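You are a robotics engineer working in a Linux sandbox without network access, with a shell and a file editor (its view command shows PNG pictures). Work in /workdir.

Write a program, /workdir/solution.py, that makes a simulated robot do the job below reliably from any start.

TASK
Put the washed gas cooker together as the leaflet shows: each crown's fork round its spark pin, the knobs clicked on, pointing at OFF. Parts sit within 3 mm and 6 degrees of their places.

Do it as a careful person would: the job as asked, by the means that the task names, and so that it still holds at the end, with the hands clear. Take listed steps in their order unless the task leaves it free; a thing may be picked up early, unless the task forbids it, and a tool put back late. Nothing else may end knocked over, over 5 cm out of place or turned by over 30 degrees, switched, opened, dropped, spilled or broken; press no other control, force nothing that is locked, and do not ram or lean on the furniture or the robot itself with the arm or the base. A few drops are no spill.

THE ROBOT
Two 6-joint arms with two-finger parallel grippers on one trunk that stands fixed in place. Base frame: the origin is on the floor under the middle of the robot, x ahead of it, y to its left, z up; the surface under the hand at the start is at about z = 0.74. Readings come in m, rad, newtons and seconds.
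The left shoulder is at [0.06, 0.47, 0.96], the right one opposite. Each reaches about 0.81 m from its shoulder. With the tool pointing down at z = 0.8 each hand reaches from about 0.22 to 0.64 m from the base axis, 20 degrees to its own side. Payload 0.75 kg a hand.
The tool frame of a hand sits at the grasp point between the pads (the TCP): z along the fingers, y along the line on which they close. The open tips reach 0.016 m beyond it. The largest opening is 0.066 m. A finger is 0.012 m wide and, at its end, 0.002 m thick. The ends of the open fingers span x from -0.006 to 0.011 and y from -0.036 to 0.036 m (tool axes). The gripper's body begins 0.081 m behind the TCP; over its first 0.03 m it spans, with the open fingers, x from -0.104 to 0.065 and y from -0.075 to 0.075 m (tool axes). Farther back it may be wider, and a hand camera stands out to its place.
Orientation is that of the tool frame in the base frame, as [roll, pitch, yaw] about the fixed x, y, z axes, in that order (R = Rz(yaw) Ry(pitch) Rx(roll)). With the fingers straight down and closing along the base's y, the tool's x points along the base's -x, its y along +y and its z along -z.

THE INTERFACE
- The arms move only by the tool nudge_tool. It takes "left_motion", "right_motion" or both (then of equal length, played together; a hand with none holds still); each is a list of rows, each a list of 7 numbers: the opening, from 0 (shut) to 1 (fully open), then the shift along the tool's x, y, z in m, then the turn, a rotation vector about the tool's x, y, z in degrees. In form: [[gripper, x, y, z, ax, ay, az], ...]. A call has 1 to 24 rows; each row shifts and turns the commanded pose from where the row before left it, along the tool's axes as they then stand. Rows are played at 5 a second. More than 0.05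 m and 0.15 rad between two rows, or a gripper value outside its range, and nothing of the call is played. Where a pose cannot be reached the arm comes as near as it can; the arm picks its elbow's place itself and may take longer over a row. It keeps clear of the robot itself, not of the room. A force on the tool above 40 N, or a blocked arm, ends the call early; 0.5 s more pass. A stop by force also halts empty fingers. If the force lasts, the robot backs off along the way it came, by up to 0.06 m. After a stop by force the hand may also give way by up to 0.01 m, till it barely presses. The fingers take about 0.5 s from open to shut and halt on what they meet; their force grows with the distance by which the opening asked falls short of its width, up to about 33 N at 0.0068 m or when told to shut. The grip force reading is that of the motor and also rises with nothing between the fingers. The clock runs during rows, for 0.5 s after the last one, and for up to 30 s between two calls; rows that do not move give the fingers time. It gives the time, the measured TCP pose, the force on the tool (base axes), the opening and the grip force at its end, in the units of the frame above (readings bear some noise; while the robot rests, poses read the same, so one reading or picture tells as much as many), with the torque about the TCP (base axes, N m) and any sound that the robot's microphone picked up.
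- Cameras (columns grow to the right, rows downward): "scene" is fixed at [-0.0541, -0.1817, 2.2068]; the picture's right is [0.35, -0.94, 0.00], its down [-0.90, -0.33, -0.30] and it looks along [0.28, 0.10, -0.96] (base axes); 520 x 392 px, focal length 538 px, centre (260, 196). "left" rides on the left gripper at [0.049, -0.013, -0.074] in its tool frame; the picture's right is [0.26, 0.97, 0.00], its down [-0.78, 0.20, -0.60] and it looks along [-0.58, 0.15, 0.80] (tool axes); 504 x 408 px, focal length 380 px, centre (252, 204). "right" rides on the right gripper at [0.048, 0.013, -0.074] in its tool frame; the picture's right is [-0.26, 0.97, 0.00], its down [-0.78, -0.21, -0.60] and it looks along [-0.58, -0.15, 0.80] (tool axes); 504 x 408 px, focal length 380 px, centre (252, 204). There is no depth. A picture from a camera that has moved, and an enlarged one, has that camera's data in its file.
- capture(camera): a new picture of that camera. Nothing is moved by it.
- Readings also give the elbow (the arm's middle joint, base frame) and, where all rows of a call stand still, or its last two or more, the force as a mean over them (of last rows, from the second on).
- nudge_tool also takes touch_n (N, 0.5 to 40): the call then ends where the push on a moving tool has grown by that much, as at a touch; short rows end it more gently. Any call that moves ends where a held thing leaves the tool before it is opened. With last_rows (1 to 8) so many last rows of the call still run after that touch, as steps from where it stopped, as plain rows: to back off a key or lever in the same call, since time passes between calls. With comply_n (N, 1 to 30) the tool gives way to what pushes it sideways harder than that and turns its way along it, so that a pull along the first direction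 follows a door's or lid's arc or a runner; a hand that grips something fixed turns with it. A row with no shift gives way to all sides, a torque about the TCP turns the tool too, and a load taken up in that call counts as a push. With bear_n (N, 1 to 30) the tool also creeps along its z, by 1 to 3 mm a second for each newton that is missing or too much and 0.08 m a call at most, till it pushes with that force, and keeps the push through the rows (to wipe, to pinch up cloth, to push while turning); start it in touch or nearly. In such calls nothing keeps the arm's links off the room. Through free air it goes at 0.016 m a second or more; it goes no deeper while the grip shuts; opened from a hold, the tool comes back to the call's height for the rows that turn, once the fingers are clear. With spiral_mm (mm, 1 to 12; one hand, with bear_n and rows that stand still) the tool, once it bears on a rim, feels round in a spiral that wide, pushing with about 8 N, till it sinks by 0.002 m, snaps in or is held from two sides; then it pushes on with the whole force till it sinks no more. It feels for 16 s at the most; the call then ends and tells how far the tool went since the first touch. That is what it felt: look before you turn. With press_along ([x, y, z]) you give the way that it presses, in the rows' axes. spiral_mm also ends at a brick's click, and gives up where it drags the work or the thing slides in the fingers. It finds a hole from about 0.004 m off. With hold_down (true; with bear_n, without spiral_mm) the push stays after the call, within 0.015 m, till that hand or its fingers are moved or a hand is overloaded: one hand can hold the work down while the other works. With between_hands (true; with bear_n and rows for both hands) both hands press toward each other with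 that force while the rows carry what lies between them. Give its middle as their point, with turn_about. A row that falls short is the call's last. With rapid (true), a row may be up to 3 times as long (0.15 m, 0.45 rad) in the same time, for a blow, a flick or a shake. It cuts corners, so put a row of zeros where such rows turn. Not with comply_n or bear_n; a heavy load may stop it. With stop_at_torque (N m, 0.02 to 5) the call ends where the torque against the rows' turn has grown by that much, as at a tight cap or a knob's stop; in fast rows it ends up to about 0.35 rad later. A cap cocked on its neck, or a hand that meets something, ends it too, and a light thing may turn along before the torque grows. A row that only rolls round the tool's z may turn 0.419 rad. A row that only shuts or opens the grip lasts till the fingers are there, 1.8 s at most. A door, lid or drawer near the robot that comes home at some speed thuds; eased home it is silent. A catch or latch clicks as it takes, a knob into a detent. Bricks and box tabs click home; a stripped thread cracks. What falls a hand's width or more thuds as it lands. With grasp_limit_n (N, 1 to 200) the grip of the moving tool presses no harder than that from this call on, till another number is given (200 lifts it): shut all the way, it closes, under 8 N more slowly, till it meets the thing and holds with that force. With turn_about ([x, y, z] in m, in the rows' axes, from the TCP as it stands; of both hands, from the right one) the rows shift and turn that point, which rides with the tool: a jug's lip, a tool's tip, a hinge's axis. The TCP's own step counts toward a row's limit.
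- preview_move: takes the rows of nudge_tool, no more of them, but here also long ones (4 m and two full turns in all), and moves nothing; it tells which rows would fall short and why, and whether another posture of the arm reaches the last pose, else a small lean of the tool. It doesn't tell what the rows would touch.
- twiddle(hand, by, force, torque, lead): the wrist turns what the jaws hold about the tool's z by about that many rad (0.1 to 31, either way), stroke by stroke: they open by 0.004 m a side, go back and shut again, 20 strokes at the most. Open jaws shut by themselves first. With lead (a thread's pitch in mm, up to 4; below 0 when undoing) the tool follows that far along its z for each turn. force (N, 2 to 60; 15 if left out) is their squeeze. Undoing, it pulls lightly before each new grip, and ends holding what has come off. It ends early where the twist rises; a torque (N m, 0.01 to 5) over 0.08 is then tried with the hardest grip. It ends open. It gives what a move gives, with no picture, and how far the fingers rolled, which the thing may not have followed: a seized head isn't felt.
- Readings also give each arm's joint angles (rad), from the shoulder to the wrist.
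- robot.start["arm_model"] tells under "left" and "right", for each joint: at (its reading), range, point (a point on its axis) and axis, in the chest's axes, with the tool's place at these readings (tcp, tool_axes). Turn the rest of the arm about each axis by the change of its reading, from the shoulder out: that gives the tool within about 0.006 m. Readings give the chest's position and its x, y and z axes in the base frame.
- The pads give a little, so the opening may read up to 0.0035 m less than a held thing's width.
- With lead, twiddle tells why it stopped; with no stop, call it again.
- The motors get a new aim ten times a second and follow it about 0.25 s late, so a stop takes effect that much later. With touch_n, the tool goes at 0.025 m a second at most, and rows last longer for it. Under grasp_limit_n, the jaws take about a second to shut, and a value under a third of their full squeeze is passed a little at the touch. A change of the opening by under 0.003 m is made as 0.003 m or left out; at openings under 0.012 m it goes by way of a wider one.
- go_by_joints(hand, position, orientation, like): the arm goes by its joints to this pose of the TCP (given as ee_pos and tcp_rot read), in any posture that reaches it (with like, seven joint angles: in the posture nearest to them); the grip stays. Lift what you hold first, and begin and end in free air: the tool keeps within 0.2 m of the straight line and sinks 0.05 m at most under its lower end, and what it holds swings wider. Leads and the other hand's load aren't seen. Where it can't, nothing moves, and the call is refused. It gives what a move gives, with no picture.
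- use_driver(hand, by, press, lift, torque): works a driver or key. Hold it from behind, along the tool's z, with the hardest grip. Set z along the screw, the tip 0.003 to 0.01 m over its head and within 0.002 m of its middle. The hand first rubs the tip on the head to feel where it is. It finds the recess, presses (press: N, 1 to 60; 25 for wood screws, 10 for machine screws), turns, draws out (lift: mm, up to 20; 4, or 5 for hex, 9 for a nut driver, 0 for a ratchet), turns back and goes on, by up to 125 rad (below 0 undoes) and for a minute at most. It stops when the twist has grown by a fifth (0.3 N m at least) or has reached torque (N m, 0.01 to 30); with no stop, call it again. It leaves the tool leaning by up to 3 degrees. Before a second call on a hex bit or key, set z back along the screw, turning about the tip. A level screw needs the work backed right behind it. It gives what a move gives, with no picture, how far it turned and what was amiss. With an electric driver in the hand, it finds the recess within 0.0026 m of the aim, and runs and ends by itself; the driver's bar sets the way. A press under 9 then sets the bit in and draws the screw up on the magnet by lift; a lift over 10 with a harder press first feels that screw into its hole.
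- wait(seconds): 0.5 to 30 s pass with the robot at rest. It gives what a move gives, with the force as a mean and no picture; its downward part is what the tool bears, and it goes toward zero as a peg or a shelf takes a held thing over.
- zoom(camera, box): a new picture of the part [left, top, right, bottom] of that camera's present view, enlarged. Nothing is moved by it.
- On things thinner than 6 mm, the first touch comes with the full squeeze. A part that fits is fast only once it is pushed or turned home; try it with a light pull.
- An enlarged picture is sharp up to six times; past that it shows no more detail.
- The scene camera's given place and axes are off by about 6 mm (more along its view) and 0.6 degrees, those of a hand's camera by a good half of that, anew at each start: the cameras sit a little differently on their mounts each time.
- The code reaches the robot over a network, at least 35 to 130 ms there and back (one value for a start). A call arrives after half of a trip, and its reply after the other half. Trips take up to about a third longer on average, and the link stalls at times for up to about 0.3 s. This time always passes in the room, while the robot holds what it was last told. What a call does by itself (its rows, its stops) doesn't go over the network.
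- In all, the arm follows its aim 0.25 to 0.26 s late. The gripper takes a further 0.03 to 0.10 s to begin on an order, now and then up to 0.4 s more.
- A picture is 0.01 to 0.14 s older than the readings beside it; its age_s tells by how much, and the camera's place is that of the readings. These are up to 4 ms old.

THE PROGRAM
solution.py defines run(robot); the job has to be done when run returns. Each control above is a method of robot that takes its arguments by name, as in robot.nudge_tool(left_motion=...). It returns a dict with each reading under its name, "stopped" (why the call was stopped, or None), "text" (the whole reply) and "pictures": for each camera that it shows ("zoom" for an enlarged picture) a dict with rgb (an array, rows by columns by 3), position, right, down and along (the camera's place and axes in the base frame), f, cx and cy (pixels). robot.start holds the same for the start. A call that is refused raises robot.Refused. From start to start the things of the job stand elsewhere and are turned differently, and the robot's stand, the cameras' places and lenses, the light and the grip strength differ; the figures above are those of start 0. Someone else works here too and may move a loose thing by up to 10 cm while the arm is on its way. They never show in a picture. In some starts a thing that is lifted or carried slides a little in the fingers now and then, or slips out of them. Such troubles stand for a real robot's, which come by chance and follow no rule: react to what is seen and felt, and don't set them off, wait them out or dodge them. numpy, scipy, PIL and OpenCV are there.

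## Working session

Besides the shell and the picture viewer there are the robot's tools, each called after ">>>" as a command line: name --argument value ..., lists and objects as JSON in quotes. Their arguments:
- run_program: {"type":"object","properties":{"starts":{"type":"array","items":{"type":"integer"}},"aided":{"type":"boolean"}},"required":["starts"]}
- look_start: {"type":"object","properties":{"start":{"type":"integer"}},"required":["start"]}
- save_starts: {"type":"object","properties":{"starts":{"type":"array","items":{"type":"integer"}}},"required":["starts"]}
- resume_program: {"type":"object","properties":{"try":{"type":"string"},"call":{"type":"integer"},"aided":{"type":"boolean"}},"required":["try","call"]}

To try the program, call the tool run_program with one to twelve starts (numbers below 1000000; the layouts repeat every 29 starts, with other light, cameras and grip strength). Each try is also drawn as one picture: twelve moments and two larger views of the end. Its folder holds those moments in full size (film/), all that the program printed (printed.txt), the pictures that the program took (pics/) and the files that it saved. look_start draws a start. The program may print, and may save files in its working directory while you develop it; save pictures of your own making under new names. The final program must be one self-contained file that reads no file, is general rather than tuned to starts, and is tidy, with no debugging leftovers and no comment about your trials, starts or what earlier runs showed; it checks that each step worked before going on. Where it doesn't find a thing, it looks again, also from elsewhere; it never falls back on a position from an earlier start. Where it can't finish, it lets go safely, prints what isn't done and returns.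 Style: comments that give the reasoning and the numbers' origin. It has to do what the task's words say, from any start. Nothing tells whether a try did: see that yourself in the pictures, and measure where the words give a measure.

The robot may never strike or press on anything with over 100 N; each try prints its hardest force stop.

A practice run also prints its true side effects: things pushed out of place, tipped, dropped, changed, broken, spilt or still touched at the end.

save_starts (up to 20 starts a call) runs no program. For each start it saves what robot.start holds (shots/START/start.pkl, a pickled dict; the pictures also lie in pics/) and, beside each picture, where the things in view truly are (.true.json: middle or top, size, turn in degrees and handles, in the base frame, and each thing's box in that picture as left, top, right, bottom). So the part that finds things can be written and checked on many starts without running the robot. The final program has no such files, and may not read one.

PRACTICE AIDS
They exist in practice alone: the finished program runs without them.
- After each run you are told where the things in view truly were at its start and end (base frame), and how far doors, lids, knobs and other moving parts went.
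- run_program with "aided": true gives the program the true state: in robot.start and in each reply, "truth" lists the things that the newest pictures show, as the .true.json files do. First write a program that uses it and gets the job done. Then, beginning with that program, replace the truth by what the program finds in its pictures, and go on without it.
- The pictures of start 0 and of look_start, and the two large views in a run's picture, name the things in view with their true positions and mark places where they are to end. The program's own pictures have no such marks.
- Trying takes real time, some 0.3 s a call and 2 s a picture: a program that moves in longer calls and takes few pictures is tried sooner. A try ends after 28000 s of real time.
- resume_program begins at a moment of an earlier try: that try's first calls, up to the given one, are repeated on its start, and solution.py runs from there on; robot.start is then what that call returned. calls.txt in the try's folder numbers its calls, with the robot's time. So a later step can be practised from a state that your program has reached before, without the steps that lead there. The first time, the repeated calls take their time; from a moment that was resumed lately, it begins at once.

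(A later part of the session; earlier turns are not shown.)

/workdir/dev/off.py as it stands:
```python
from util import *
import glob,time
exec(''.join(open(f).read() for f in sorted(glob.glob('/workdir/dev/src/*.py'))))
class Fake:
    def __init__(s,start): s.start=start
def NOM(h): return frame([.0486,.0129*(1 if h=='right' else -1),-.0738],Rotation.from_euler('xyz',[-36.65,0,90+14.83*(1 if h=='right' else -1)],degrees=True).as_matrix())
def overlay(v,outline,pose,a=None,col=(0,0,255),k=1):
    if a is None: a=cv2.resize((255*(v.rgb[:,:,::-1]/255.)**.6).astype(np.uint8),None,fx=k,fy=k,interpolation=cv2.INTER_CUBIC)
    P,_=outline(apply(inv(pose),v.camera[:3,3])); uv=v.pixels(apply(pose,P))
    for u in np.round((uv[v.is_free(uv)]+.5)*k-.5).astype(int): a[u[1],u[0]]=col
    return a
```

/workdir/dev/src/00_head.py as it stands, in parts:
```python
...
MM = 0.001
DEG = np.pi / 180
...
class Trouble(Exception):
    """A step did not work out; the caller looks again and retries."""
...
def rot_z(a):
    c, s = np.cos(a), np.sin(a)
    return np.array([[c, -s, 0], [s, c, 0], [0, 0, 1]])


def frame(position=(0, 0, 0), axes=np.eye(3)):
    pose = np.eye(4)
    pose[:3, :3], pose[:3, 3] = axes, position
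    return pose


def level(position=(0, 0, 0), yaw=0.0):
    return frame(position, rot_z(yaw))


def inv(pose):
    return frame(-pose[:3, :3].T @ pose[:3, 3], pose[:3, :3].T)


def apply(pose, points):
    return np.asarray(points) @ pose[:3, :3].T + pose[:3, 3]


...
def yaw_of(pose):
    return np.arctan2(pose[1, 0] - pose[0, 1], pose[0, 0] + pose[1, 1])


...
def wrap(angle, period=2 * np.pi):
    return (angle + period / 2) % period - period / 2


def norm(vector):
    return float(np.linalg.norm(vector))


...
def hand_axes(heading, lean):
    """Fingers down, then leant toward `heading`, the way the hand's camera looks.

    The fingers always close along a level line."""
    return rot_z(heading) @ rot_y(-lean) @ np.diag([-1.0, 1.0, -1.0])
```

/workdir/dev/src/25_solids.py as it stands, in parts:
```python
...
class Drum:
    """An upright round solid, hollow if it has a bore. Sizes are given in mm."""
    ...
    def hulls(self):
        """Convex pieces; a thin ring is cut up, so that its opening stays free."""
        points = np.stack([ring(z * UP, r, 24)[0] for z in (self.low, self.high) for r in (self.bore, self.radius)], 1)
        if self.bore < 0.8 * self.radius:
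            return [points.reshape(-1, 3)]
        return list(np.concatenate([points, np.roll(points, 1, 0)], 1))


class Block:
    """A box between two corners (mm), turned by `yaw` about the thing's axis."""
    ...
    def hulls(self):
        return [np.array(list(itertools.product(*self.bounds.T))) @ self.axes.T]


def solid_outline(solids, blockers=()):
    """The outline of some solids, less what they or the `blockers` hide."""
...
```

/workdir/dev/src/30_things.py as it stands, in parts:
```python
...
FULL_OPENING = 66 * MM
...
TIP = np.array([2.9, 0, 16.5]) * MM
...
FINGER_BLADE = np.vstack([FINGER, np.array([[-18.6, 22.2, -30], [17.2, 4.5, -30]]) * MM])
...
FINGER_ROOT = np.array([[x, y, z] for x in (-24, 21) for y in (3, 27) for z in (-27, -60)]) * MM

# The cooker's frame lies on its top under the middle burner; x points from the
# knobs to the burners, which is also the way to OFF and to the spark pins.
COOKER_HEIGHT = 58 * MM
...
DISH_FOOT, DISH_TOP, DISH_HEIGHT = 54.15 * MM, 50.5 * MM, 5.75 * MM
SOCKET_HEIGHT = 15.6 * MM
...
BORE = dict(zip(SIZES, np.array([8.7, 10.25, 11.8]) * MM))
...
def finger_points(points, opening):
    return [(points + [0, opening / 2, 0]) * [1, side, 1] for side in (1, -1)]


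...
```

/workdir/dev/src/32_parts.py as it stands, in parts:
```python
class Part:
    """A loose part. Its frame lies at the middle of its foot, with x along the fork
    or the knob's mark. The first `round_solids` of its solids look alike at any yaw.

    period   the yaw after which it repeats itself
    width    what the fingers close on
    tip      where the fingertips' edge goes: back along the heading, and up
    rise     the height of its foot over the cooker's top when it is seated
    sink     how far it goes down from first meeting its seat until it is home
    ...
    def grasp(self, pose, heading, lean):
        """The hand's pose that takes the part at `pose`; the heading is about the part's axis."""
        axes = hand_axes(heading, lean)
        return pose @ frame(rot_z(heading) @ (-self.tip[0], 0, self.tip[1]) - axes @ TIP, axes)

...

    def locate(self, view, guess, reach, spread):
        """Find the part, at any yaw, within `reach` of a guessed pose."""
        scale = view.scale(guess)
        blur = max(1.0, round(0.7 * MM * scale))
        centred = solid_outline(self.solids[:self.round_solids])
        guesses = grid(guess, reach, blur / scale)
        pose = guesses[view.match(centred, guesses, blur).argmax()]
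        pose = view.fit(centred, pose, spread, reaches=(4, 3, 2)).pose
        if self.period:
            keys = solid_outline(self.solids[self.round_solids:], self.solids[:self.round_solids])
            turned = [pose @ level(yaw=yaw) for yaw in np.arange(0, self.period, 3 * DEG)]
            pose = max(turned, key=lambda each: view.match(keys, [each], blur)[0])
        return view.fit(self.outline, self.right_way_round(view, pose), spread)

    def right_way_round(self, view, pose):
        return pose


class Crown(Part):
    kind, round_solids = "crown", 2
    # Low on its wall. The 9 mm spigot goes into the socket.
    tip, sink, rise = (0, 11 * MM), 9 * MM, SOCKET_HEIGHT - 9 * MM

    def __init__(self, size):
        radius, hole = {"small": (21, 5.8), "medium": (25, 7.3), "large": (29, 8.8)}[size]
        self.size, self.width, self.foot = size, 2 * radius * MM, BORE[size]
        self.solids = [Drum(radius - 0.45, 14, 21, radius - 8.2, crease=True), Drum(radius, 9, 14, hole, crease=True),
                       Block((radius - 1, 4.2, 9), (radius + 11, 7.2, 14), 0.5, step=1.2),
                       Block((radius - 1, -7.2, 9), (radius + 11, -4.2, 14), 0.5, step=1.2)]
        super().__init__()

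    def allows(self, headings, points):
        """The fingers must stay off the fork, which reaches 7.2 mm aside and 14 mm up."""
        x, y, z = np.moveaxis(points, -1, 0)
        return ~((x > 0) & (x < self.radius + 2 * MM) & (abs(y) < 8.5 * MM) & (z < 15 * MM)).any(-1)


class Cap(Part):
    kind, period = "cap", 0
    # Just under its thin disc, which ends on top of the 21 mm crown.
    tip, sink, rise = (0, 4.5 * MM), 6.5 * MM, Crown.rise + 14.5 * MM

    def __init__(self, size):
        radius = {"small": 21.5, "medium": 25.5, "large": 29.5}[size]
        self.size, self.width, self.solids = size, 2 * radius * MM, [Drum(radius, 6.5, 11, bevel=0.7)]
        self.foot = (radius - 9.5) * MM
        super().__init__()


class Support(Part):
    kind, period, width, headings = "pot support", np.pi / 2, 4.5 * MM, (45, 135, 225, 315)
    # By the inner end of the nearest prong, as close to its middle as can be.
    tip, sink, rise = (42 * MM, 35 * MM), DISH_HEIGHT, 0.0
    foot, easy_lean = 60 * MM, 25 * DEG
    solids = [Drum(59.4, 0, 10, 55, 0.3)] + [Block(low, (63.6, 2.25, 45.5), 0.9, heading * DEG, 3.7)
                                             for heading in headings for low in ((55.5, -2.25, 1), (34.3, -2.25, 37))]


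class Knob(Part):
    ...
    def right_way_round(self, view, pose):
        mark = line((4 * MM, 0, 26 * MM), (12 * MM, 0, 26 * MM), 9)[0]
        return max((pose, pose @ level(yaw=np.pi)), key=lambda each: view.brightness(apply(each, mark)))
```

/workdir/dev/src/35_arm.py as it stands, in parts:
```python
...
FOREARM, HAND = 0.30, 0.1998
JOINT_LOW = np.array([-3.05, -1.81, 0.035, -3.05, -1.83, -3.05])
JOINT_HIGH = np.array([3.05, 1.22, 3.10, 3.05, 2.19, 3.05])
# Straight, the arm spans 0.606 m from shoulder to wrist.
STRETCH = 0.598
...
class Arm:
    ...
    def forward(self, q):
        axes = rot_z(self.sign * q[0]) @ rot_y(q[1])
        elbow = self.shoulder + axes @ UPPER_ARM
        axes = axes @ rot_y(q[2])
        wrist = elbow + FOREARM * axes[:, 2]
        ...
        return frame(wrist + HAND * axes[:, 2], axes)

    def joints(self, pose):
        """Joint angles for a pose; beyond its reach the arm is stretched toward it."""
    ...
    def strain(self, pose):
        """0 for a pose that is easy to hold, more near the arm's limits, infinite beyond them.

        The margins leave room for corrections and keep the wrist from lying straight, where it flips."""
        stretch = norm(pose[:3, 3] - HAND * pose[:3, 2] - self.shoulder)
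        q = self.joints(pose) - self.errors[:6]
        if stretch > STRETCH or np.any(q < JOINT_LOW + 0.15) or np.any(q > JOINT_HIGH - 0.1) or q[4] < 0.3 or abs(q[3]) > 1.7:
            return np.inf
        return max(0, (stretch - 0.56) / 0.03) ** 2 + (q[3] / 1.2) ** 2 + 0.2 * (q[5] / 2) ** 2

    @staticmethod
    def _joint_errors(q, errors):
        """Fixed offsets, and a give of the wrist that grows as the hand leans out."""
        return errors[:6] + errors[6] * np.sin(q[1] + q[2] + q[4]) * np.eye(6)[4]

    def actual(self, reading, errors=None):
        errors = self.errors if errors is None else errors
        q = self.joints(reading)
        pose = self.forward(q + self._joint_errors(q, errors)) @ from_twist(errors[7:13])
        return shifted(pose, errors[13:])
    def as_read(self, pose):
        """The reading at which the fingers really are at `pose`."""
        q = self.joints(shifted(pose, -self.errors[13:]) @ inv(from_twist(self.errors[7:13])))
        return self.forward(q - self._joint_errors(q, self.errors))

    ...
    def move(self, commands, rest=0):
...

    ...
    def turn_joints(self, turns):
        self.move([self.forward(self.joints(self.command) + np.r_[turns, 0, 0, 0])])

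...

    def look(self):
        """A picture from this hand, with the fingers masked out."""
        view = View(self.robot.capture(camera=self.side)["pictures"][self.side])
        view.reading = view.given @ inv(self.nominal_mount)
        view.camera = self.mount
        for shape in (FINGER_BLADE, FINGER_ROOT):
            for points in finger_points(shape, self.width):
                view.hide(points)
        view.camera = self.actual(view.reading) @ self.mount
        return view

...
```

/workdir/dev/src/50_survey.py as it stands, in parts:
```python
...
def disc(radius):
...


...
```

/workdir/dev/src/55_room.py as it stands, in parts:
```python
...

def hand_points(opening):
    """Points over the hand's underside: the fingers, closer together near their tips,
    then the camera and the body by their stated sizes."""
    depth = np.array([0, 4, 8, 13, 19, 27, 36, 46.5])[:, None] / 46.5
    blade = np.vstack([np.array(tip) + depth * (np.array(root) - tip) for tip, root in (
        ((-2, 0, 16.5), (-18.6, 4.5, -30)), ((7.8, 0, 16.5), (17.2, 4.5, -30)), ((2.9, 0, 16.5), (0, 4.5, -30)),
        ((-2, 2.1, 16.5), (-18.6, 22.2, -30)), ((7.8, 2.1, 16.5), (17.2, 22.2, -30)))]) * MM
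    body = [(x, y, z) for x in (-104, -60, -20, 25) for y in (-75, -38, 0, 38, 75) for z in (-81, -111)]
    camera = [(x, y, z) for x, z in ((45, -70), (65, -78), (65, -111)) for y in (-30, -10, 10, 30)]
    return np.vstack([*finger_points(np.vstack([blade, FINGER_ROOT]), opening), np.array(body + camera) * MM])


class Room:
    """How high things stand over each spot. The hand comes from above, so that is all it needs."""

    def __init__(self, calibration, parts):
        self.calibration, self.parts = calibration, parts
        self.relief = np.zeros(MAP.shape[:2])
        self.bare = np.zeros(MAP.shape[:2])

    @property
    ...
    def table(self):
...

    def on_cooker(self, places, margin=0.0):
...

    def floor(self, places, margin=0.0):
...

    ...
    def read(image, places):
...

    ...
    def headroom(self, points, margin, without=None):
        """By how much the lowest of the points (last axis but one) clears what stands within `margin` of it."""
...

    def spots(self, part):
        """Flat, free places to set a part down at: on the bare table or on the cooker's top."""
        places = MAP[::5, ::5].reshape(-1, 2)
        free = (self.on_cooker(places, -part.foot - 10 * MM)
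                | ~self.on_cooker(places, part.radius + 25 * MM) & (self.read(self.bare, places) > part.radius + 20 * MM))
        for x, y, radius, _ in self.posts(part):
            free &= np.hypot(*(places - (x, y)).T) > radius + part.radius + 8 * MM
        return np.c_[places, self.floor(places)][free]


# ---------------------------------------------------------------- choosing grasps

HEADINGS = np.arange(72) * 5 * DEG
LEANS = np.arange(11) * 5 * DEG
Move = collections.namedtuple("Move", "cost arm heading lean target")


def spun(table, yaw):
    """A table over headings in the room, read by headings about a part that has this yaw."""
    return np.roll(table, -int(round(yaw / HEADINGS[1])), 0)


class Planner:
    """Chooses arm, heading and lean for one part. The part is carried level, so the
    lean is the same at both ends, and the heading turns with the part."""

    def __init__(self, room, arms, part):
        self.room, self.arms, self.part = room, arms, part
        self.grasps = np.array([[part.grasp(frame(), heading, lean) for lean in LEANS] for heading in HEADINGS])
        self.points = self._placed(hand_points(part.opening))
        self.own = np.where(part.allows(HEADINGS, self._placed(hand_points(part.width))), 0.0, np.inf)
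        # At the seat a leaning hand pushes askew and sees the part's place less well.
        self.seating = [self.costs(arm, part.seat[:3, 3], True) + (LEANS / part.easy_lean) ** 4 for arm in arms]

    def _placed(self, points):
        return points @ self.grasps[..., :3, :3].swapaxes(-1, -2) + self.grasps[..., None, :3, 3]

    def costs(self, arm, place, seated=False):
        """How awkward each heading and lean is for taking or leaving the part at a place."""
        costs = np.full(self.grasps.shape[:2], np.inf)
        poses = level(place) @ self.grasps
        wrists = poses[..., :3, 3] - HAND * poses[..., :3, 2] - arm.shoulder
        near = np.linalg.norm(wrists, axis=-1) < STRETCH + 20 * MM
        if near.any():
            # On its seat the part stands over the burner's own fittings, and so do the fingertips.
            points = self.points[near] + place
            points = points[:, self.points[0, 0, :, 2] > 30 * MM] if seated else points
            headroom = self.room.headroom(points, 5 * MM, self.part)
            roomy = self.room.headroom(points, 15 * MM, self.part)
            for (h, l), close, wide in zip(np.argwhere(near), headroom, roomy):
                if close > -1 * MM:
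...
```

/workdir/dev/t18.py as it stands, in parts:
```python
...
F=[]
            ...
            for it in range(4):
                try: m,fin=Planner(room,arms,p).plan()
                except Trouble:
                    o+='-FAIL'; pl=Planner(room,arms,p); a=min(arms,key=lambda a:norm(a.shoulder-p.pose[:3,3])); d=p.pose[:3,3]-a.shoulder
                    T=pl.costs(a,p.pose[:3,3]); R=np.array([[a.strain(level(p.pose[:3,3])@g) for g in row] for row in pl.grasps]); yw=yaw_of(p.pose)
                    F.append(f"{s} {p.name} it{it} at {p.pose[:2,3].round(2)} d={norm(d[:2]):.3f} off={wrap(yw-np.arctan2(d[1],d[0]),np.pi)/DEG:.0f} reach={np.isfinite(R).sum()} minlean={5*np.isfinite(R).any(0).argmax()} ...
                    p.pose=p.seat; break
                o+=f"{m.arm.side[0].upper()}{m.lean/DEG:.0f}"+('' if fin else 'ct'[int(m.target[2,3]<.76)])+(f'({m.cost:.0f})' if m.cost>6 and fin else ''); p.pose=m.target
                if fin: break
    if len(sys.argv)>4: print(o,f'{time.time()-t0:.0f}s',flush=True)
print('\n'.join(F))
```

View /workdir/dev/a.png

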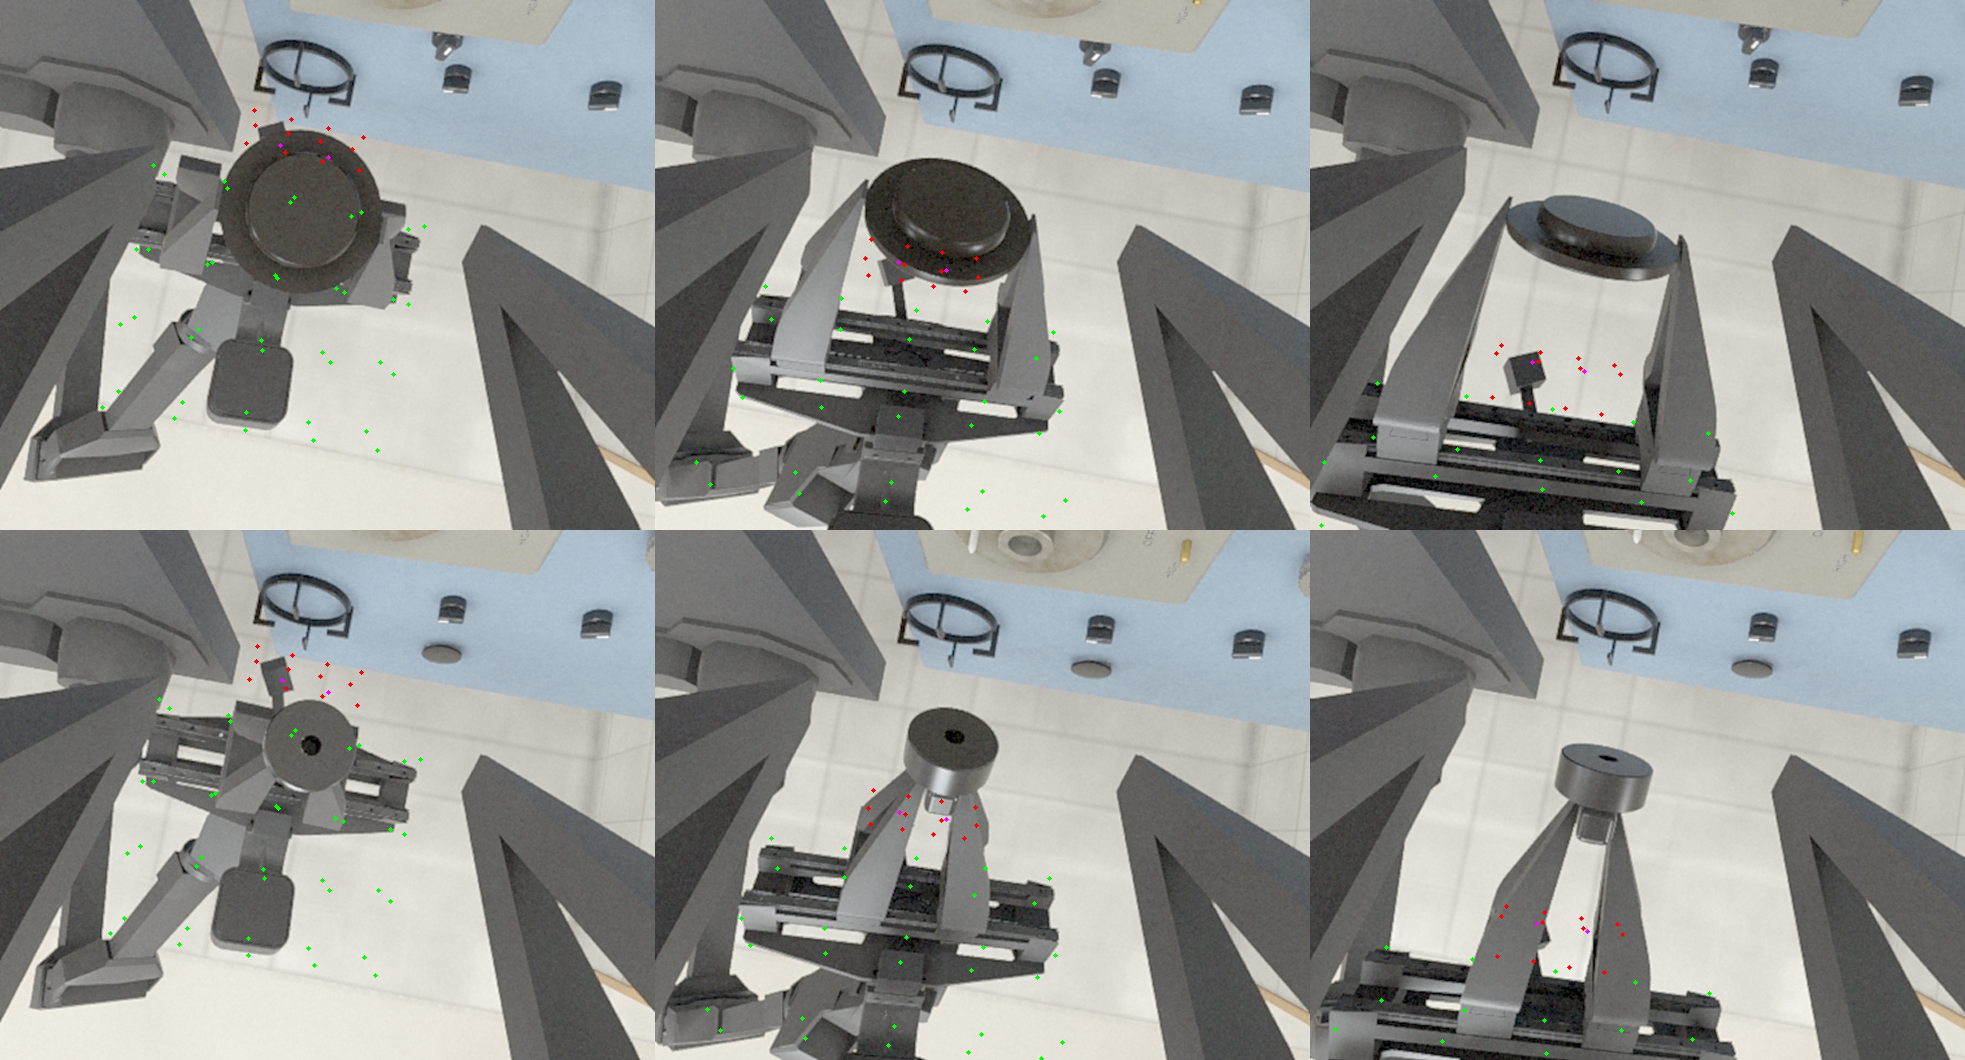

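```bash
cd /workdir; python - <<'E'
p='dev/src/32_parts.py'; s=open(p).read()
a=s.index('class Part:'); b=s.index('    def locate(')
s='''class Grip:
    """A way to take a part; sizes are given in mm. The fingers close on `width`, with
    their tips `height` over its foot and `back` from its axis. Leaning, their edge
    dips at its rear end, so they go up and ahead by `lift` times the lean's sine.
    A grip with a `cost` is a makeshift, good for fetching but not for seating."""

    def __init__(self, width, height, lift=0.0, back=0.0, headings=None, cost=0.0):
        self.width, self.height, self.lift, self.back = np.array([width, height, lift, back]) * MM
        self.opening = min(FULL_OPENING, self.width + 18 * MM)
        self.headings, self.cost = headings, cost

    def pose(self, heading, lean):
        """The hand's pose in the part's frame."""
        axes, lift = hand_axes(heading, lean), self.lift * np.sin(lean)
        return frame(rot_z(heading) @ (lift - self.back, 0, self.height + lift) - axes @ TIP, axes)


class Part:
    """A loose part. Its frame lies at the middle of its foot, with x along the fork
    or the knob's mark. The first `round_solids` of its solids look alike at any yaw.

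    period     the yaw after which it repeats itself, 0 if it is round
    rise       the height of its foot over the cooker's top when it is seated
    sink       how far it goes down from first meeting its seat until it is home
    foot       the radius that it stands on
    easy_lean  the hand's lean up to which it is seated without trouble
    """
    size, period, round_solids, easy_lean = None, 2 * np.pi, 1, 30 * DEG

    def __init__(self):
        self.pose, self.seat, self.seated = None, None, False
        self.outline = solid_outline(self.solids)
        self.hulls = [hull for solid in self.solids for hull in solid.hulls()]
        self.corners = np.vstack(self.hulls)
        self.radius, self.height = np.hypot(*self.corners[:, :2].T).max(), self.corners[:, 2].max()
        self.name = f"{self.size} {self.kind}" if self.size else self.kind

    def posts(self):
        """Upright cylinders (x, y, radius, top) that enclose the part."""
        return np.array([[*self.pose[:2, 3], self.radius, apply(self.pose, self.corners)[:, 2].max()]])

    def in_the_way(self, points):
        """Whether points of the hand (last axis but one) would meet the part where they should not."""
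        return np.zeros(points.shape[:-2], bool)

'''+s[b:s.index('class Crown')]+'''class Crown(Part):
    kind, round_solids = "crown", 2
    # Its 9 mm spigot goes into the socket.
    sink, rise = 9 * MM, SOCKET_HEIGHT - 9 * MM

    def __init__(self, size):
        radius, hole = {"small": (21, 5.8), "medium": (25, 7.3), "large": (29, 8.8)}[size]
        self.size, self.foot = size, BORE[size]
        self.solids = [Drum(radius - 0.45, 14, 21, radius - 8.2, crease=True), Drum(radius, 9, 14, hole, crease=True),
                       Block((radius - 1, 4.2, 9), (radius + 11, 7.2, 14), 0.5, step=1.2),
                       Block((radius - 1, -7.2, 9), (radius + 11, -4.2, 14), 0.5, step=1.2)]
        # Low on its wall, or else just over the fork.
        self.grips = [Grip(2 * radius, 11), Grip(2 * radius, 15.5, lift=5, cost=3)]
        super().__init__()

    def posts(self):
        body, fork = self.solids[1].radius, apply(self.pose, (self.radius - 6 * MM, 0, 14 * MM))
        return np.array([[*self.pose[:2, 3], body, super().posts()[0, 3]], [*fork[:2], 9.5 * MM, fork[2]]])

    def in_the_way(self, points):
        x, y, z = np.moveaxis(points, -1, 0)
        return ((x > 0) & (x < self.radius + 2 * MM) & (abs(y) < 8.5 * MM) & (z < 15 * MM)).any(-1)


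class Cap(Part):
    kind, period = "cap", 0
    # Its disc ends on top of the 21 mm crown, with the 6.5 mm spigot in the crown's recess.
    sink, rise = 6.5 * MM, Crown.rise + 14.5 * MM

    def __init__(self, size):
        radius = {"small": 21.5, "medium": 25.5, "large": 29.5}[size]
        self.size, self.foot = size, (radius - 9.5) * MM
        self.solids, self.grips = [Drum(radius, 6.5, 11, bevel=0.7)], [Grip(2 * radius, 4.5, lift=1.5)]
        super().__init__()


class Support(Part):
    kind, period, foot, easy_lean = "pot support", np.pi / 2, 60 * MM, 25 * DEG
    # Its ring goes round the dish, with the prongs on the diagonals as in the leaflet.
    sink, rise = DISH_HEIGHT, 0.0
    solids = [Drum(59.4, 0, 10, 55, 0.3)] + [Block(low, (63.6, 2.25, 45.5), 0.9, yaw * DEG, 3.7)
                                             for yaw in (45, 135, 225, 315)
                                             for low in ((55.5, -2.25, 1), (34.3, -2.25, 37))]
    # By the inner end of the nearest prong, as close to its middle as can be.
    grips = [Grip(4.5, 35, back=42, headings=(45, 135, 225, 315))]


class Knob(Part):
    kind, foot, easy_lean = "knob", 16 * MM, 15 * DEG
    sink, rise = 12 * MM, 1 * MM
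    solids = [Drum(16, 0, 12, bevel=0.7), Block((-15.2, -5.7, 12), (15.2, 5.7, 25.5), 2.3, step=1.5),
              Block((2.3, -1.25, 25.5), (13.4, 1.25, 25.9), step=1.0)]
    # By its ridge, just over the disc, which then bears the push onto the stem; or else by the disc.
    grips = [Grip(11.4, 14, lift=3, headings=(0, 180)), Grip(32, 4.5, lift=1.5, cost=0.5)]

'''+s[s.index('    def right_way_round(self, view, pose):\n        mark'):]
open(p,'w').write(s)

p='dev/src/35_arm.py'; s=open(p).read()
a=s.index('        if stretch > STRETCH or'); b=s.index('    @staticmethod\n    def _joint_errors')
s=s[:a]+'''        if stretch > STRETCH or np.any(q < EASY_LOW) or np.any(q > EASY_HIGH):
            return np.inf
        return (max(0, (stretch - 0.56) / 0.03) ** 2 + max(0, (q[1] - 1.1) / 0.06) ** 2
                + max(0, (0.5 - q[4]) / 0.2) ** 2 + (q[3] / 1.2) ** 2 + 0.2 * (q[5] / 2) ** 2)

'''+s[b:]
s=s.replace('''more near the arm's limits, infinite beyond them.

        The margins leave room for corrections and keep the wrist from lying straight, where it flips."""''','''more near the arm's limits, infinite beyond them."""''')
s=s.replace('''# Straight, the arm spans''','''# Planned poses leave room for corrections, and keep the wrist from lying straight, where it flips.
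EASY_LOW = np.array([-2.9, -1.6, 0.2, -1.7, 0.22, -2.9])
EASY_HIGH = np.array([2.9, 1.205, 3.0, 1.7, 2.1, 2.9])
# Straight, the arm spans''')
s=s.replace('''        self.move([self.forward(self.joints(self.command) + np.r_[turns, 0, 0, 0])])''','''        self.move([self.forward(np.clip(self.joints(self.command) + np.r_[turns, 0, 0, 0], JOINT_LOW, JOINT_HIGH))])''')
s=s.replace('''        return self.forward(q - self._joint_errors(q, self.errors))''','''        return self.forward(np.clip(q - self._joint_errors(q, self.errors), JOINT_LOW, JOINT_HIGH))''')
s=s.replace("JOINT_LOW = np.array([-3.05, -1.81, 0.035,","JOINT_LOW = np.array([-3.05, -1.81, 0.25,")
s=s.replace('''    def look(self):''','''    def hull(self, opening):
        """Points over the hand's underside, closest together near the fingertips."""
        fingers = finger_points(np.vstack([FINGER_SKIN, FINGER_ROOT]), opening)
        return np.vstack([*fingers, HAND_BODY, apply(self.mount, CAMERA_BOX)])

    def look(self):''')
open(p,'w').write(s)

p='dev/src/30_things.py'; s=open(p).read()
s=s.replace('''
# The cooker's frame lies''','''FINGER_SKIN = np.array([FINGER_BLADE[tip] + (FINGER_BLADE[root] - FINGER_BLADE[tip]) * back / 46.5
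                        for tip, root in ((0, 6), (1, 2), (3, 4), (1, 5)) for back in (0, 3, 7, 12, 19, 27, 36, 46.5)])
# The fingers' rails, the box that sticks out opposite the camera, and the camera in its own frame.
HAND_BODY = np.array([(x, y, z) for xs, ys in (((-22, 22), range(-75, 76, 25)), ((-104, -80, -55), (-24, 0, 24)))
                      for x in xs for y in ys for z in (-81, -111)]) * MM
CAMERA_BOX = np.array(list(itertools.product((-9, 9), (-9, 9), (0, -12)))) * MM

# The cooker's frame lies''')
open(p,'w').write(s)

p='dev/src/55_room.py'; s=open(p).read()
s=s[:s.index('def hand_points')]+s[s.index('class Room:'):s.index('# ---------------------------------------------------------------- choosing grasps')]+'''# ---------------------------------------------------------------- choosing grasps

HEADINGS = np.arange(72) * 5 * DEG
LEANS = np.r_[np.arange(0, 25, 5), np.arange(25, 51, 2.5)] * DEG
# Setting a part down and taking it anew is worth as much as a lean of 45 degrees.
RELAY_COST = 2.25
Move = collections.namedtuple("Move", "cost arm grip grasp target")


def spun(table, yaw):
    """A table over headings in the room, read by headings about a part that has this yaw."""
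    return np.roll(table, -int(round(yaw / HEADINGS[1])), 0)


class Hold:
    """One arm with one grip on one part. Its tables run over all headings and leans."""

    def __init__(self, room, arm, part, grip):
        self.room, self.arm, self.part, self.grip = room, arm, part, grip
        self.grasps = np.array([[grip.pose(heading, lean) for lean in LEANS] for heading in HEADINGS])
        self.points, shut = (arm.hull(opening) @ self.grasps[..., :3, :3].swapaxes(-1, -2) + self.grasps[..., None, :3, 3]
                             for opening in (grip.opening, grip.width))
        self.own = np.where(part.in_the_way(self.points) | part.in_the_way(shut), np.inf, grip.cost)
        if grip.headings:
            self.own[~np.isin(np.round(HEADINGS / DEG), grip.headings)] = np.inf

    def costs(self, place, seated=False):
        """How awkward it is to take or leave the part at a place."""
        costs = np.full(self.own.shape, np.inf)
        poses = level(place) @ self.grasps
        near = np.linalg.norm(poses[..., :3, 3] - HAND * poses[..., :3, 2] - self.arm.shoulder, axis=-1) < STRETCH
        if near.any() and not (seated and self.grip.cost):
            # The fingertips are meant to come close to the burner's own fittings.
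            points = (self.points[near] + place)[:, self.points[0, 0, :, 2] > (30 * MM if seated else 0)]
            close, wide = (self.room.headroom(points, margin, self.part) > 0 for margin in (3 * MM, 12 * MM))
            for (h, l), roomy in zip(np.argwhere(near)[close], wide[close]):
                costs[h, l] = self.arm.strain(poses[h, l]) + (LEANS[l] / (30 * DEG)) ** 2 + (not roomy)
        return costs + seated * (LEANS / self.part.easy_lean) ** 4

    def best(self, here, yaw, there, place, yaws):
        """The cheapest move between two tables, over the yaws at which it may end. The part
        is carried level, so the lean stays the same and the heading turns with it."""
        taken = spun(here, yaw) + self.own
        totals = np.array([taken + spun(there, each) for each in yaws])
        k, h, l = np.unravel_index(totals.argmin(), totals.shape)
        return Move(totals[k, h, l], self.arm, self.grip, self.grasps[h, l], level(place, yaws[k]))


def plan(room, arms, part):
    """The next move for a part, and whether it ends on the seat or only at a spot on the way."""
    holds = [Hold(room, arm, part, grip) for arm in arms for grip in part.grips]
    seat, yaw = part.seat[:3, 3], yaw_of(part.pose)
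    seat_yaws = yaw_of(part.seat) + np.arange(0, 2 * np.pi - 1e-6, part.period or HEADINGS[1])
    taking = [hold.costs(part.pose[:3, 3]) for hold in holds]
    seating = [hold.costs(seat, seated=True) for hold in holds]

    def cheapest(starts, start_yaw, ends, place, yaws):
        return min((hold.best(here, start_yaw, there, place, yaws) for hold, here, there in zip(holds, starts, ends)),
                   key=lambda move: move.cost)

    def handiest(tables):
        return holds[int(np.argmin([table.min() for table in tables]))].arm.shoulder

    best = direct = cheapest(taking, yaw, seating, seat, seat_yaws)
    if direct.cost > min((spun(here, yaw) + hold.own).min() for hold, here in zip(holds, taking)) + RELAY_COST:
        for spot in room.spots(part, (handiest(taking), handiest(seating)), seat):
            there = [hold.costs(spot) for hold in holds]
            for turn in HEADINGS[::2] if part.period else [0.0]:
                first = cheapest(taking, yaw, there, spot, [turn] if part.period else HEADINGS)
                cost = first.cost + RELAY_COST + cheapest(there, turn, seating, seat, seat_yaws).cost + norm(spot - seat)
                if cost < best.cost:
                    best = first._replace(cost=cost)
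    if not np.isfinite(best.cost):
        raise Trouble("no grasp reaches it")
    return best, best is direct


'''
a=s.index('    def spots(self'); b=s.index('# ---------------------------------------------------------------- choosing grasps')
s=s[:a]+'''    def spots(self, part, shoulders, goal):
        """A few flat, free places to set a part down at, on the bare table or on the cooker's
        top, handy for the arms at these shoulders and else near the goal."""
        places = MAP[::2, ::2].reshape(-1, 2)
        free = (self.on_cooker(places, -part.foot - 8 * MM)
                | ~self.on_cooker(places, part.radius + 25 * MM) & (self.read(self.bare, places) > part.radius + 20 * MM))
        for x, y, radius, _ in self.posts(part):
            free &= np.hypot(*(places - (x, y)).T) > radius + part.radius + 14 * MM
        spots = np.c_[places, self.floor(places)][free]
        # An upright hand works best at up to 0.5 m from its shoulder.
        far = np.max([np.hypot(*(spots - shoulder)[:, :2].T) for shoulder in shoulders], 0).clip(0.5)
        chosen = []
        for spot in spots[np.argsort(far + 0.1 * np.linalg.norm(spots - goal, axis=1))]:
            if all(norm(spot - other) > 50 * MM for other in chosen):
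                chosen.append(spot)
                if len(chosen) == 6:
                    break
        return chosen


'''+s[b:]
open(p,'w').write(s)

s=open('dev/t18.py').read()
a=s.index("                try: m,fin"); b=s.index("                if fin: break")
s=s[:a]+'''                a=min(arms,key=lambda a:norm(a.shoulder-p.pose[:3,3])); d=p.pose[:3,3]-a.shoulder
                info=f"{s} {p.name} it{it} at {p.pose[:2,3].round(2)} d={norm(d[:2]):.3f} off={wrap(yaw_of(p.pose)-np.arctan2(d[1],d[0]),np.pi)/DEG:.0f} back={apply(inv(cal.cooker),p.pose[:3,3])[:2].round(2)}"
                try: m,fin=plan(room,arms,p)
                except Trouble: F.append('FAIL '+info+str([int(np.isfinite(Hold(room,a,p,g).costs(p.pose[:3,3])).sum()) for g in p.grips])); p.pose=p.seat; break
                lean=np.arccos(-m.grasp[2,2])/DEG
                if m.cost>9 or it>1: F.append(info+f' cost {m.cost:.1f} lean {lean:.0f} grip{p.grips.index(m.grip)} {fin}')
                o+=f"{m.arm.side[0].upper()}{lean:.0f}"+('' if fin else 'ct'[int(m.target[2,3]<.76)]); p.pose=m.target
'''+s[b:]
open('dev/t18.py','w').write(s)
E
export OMP_NUM_THREADS=1 OPENBLAS_NUM_THREADS=1; time (python dev/t18.py 0 0 15 > dev/o1.txt 2>&1 & python dev/t18.py 0 15 29 > dev/o2.txt 2>&1; wait); cat dev/o1.txt dev/o2.txt
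```

```text
0 medium crown it0 at [ 0.61 -0.01] d=0.718 off=82 back=[ 0.24 -0.01] cost 9.8 lean 48 grip0 False
11 medium crown it0 at [0.63 0.01] d=0.731 off=7 back=[0.25 0.09] cost 10.3 lean 45 grip0 False
13 medium crown it0 at [0.69 0.12] d=0.716 off=-90 back=[0.22 0.06] cost 10.7 lean 43 grip1 False
FAIL 13 small cap it0 at [0.61 0.04] d=0.697 off=27 back=[ 0.15 -0.02][0]
15 medium crown it0 at [0.65 0.05] d=0.726 off=70 back=[0.26 0.1 ] cost 12.4 lean 45 grip1 False
19 small crown it0 at [0.65 0.04] d=0.728 off=-81 back=[0.27 0.1 ] cost 12.6 lean 45 grip1 False
28 large crown it0 at [ 0.68 -0.09] d=0.730 off=38 back=[ 0.24 -0.09] cost 10.4 lean 45 grip0 False
FAIL 28 medium cap it0 at [0.58 0.  ] d=0.703 off=42 back=[ 0.15 -0.  ][0]
real	2m58.651s
user	5m42.614s
sys	0m3.394s
```

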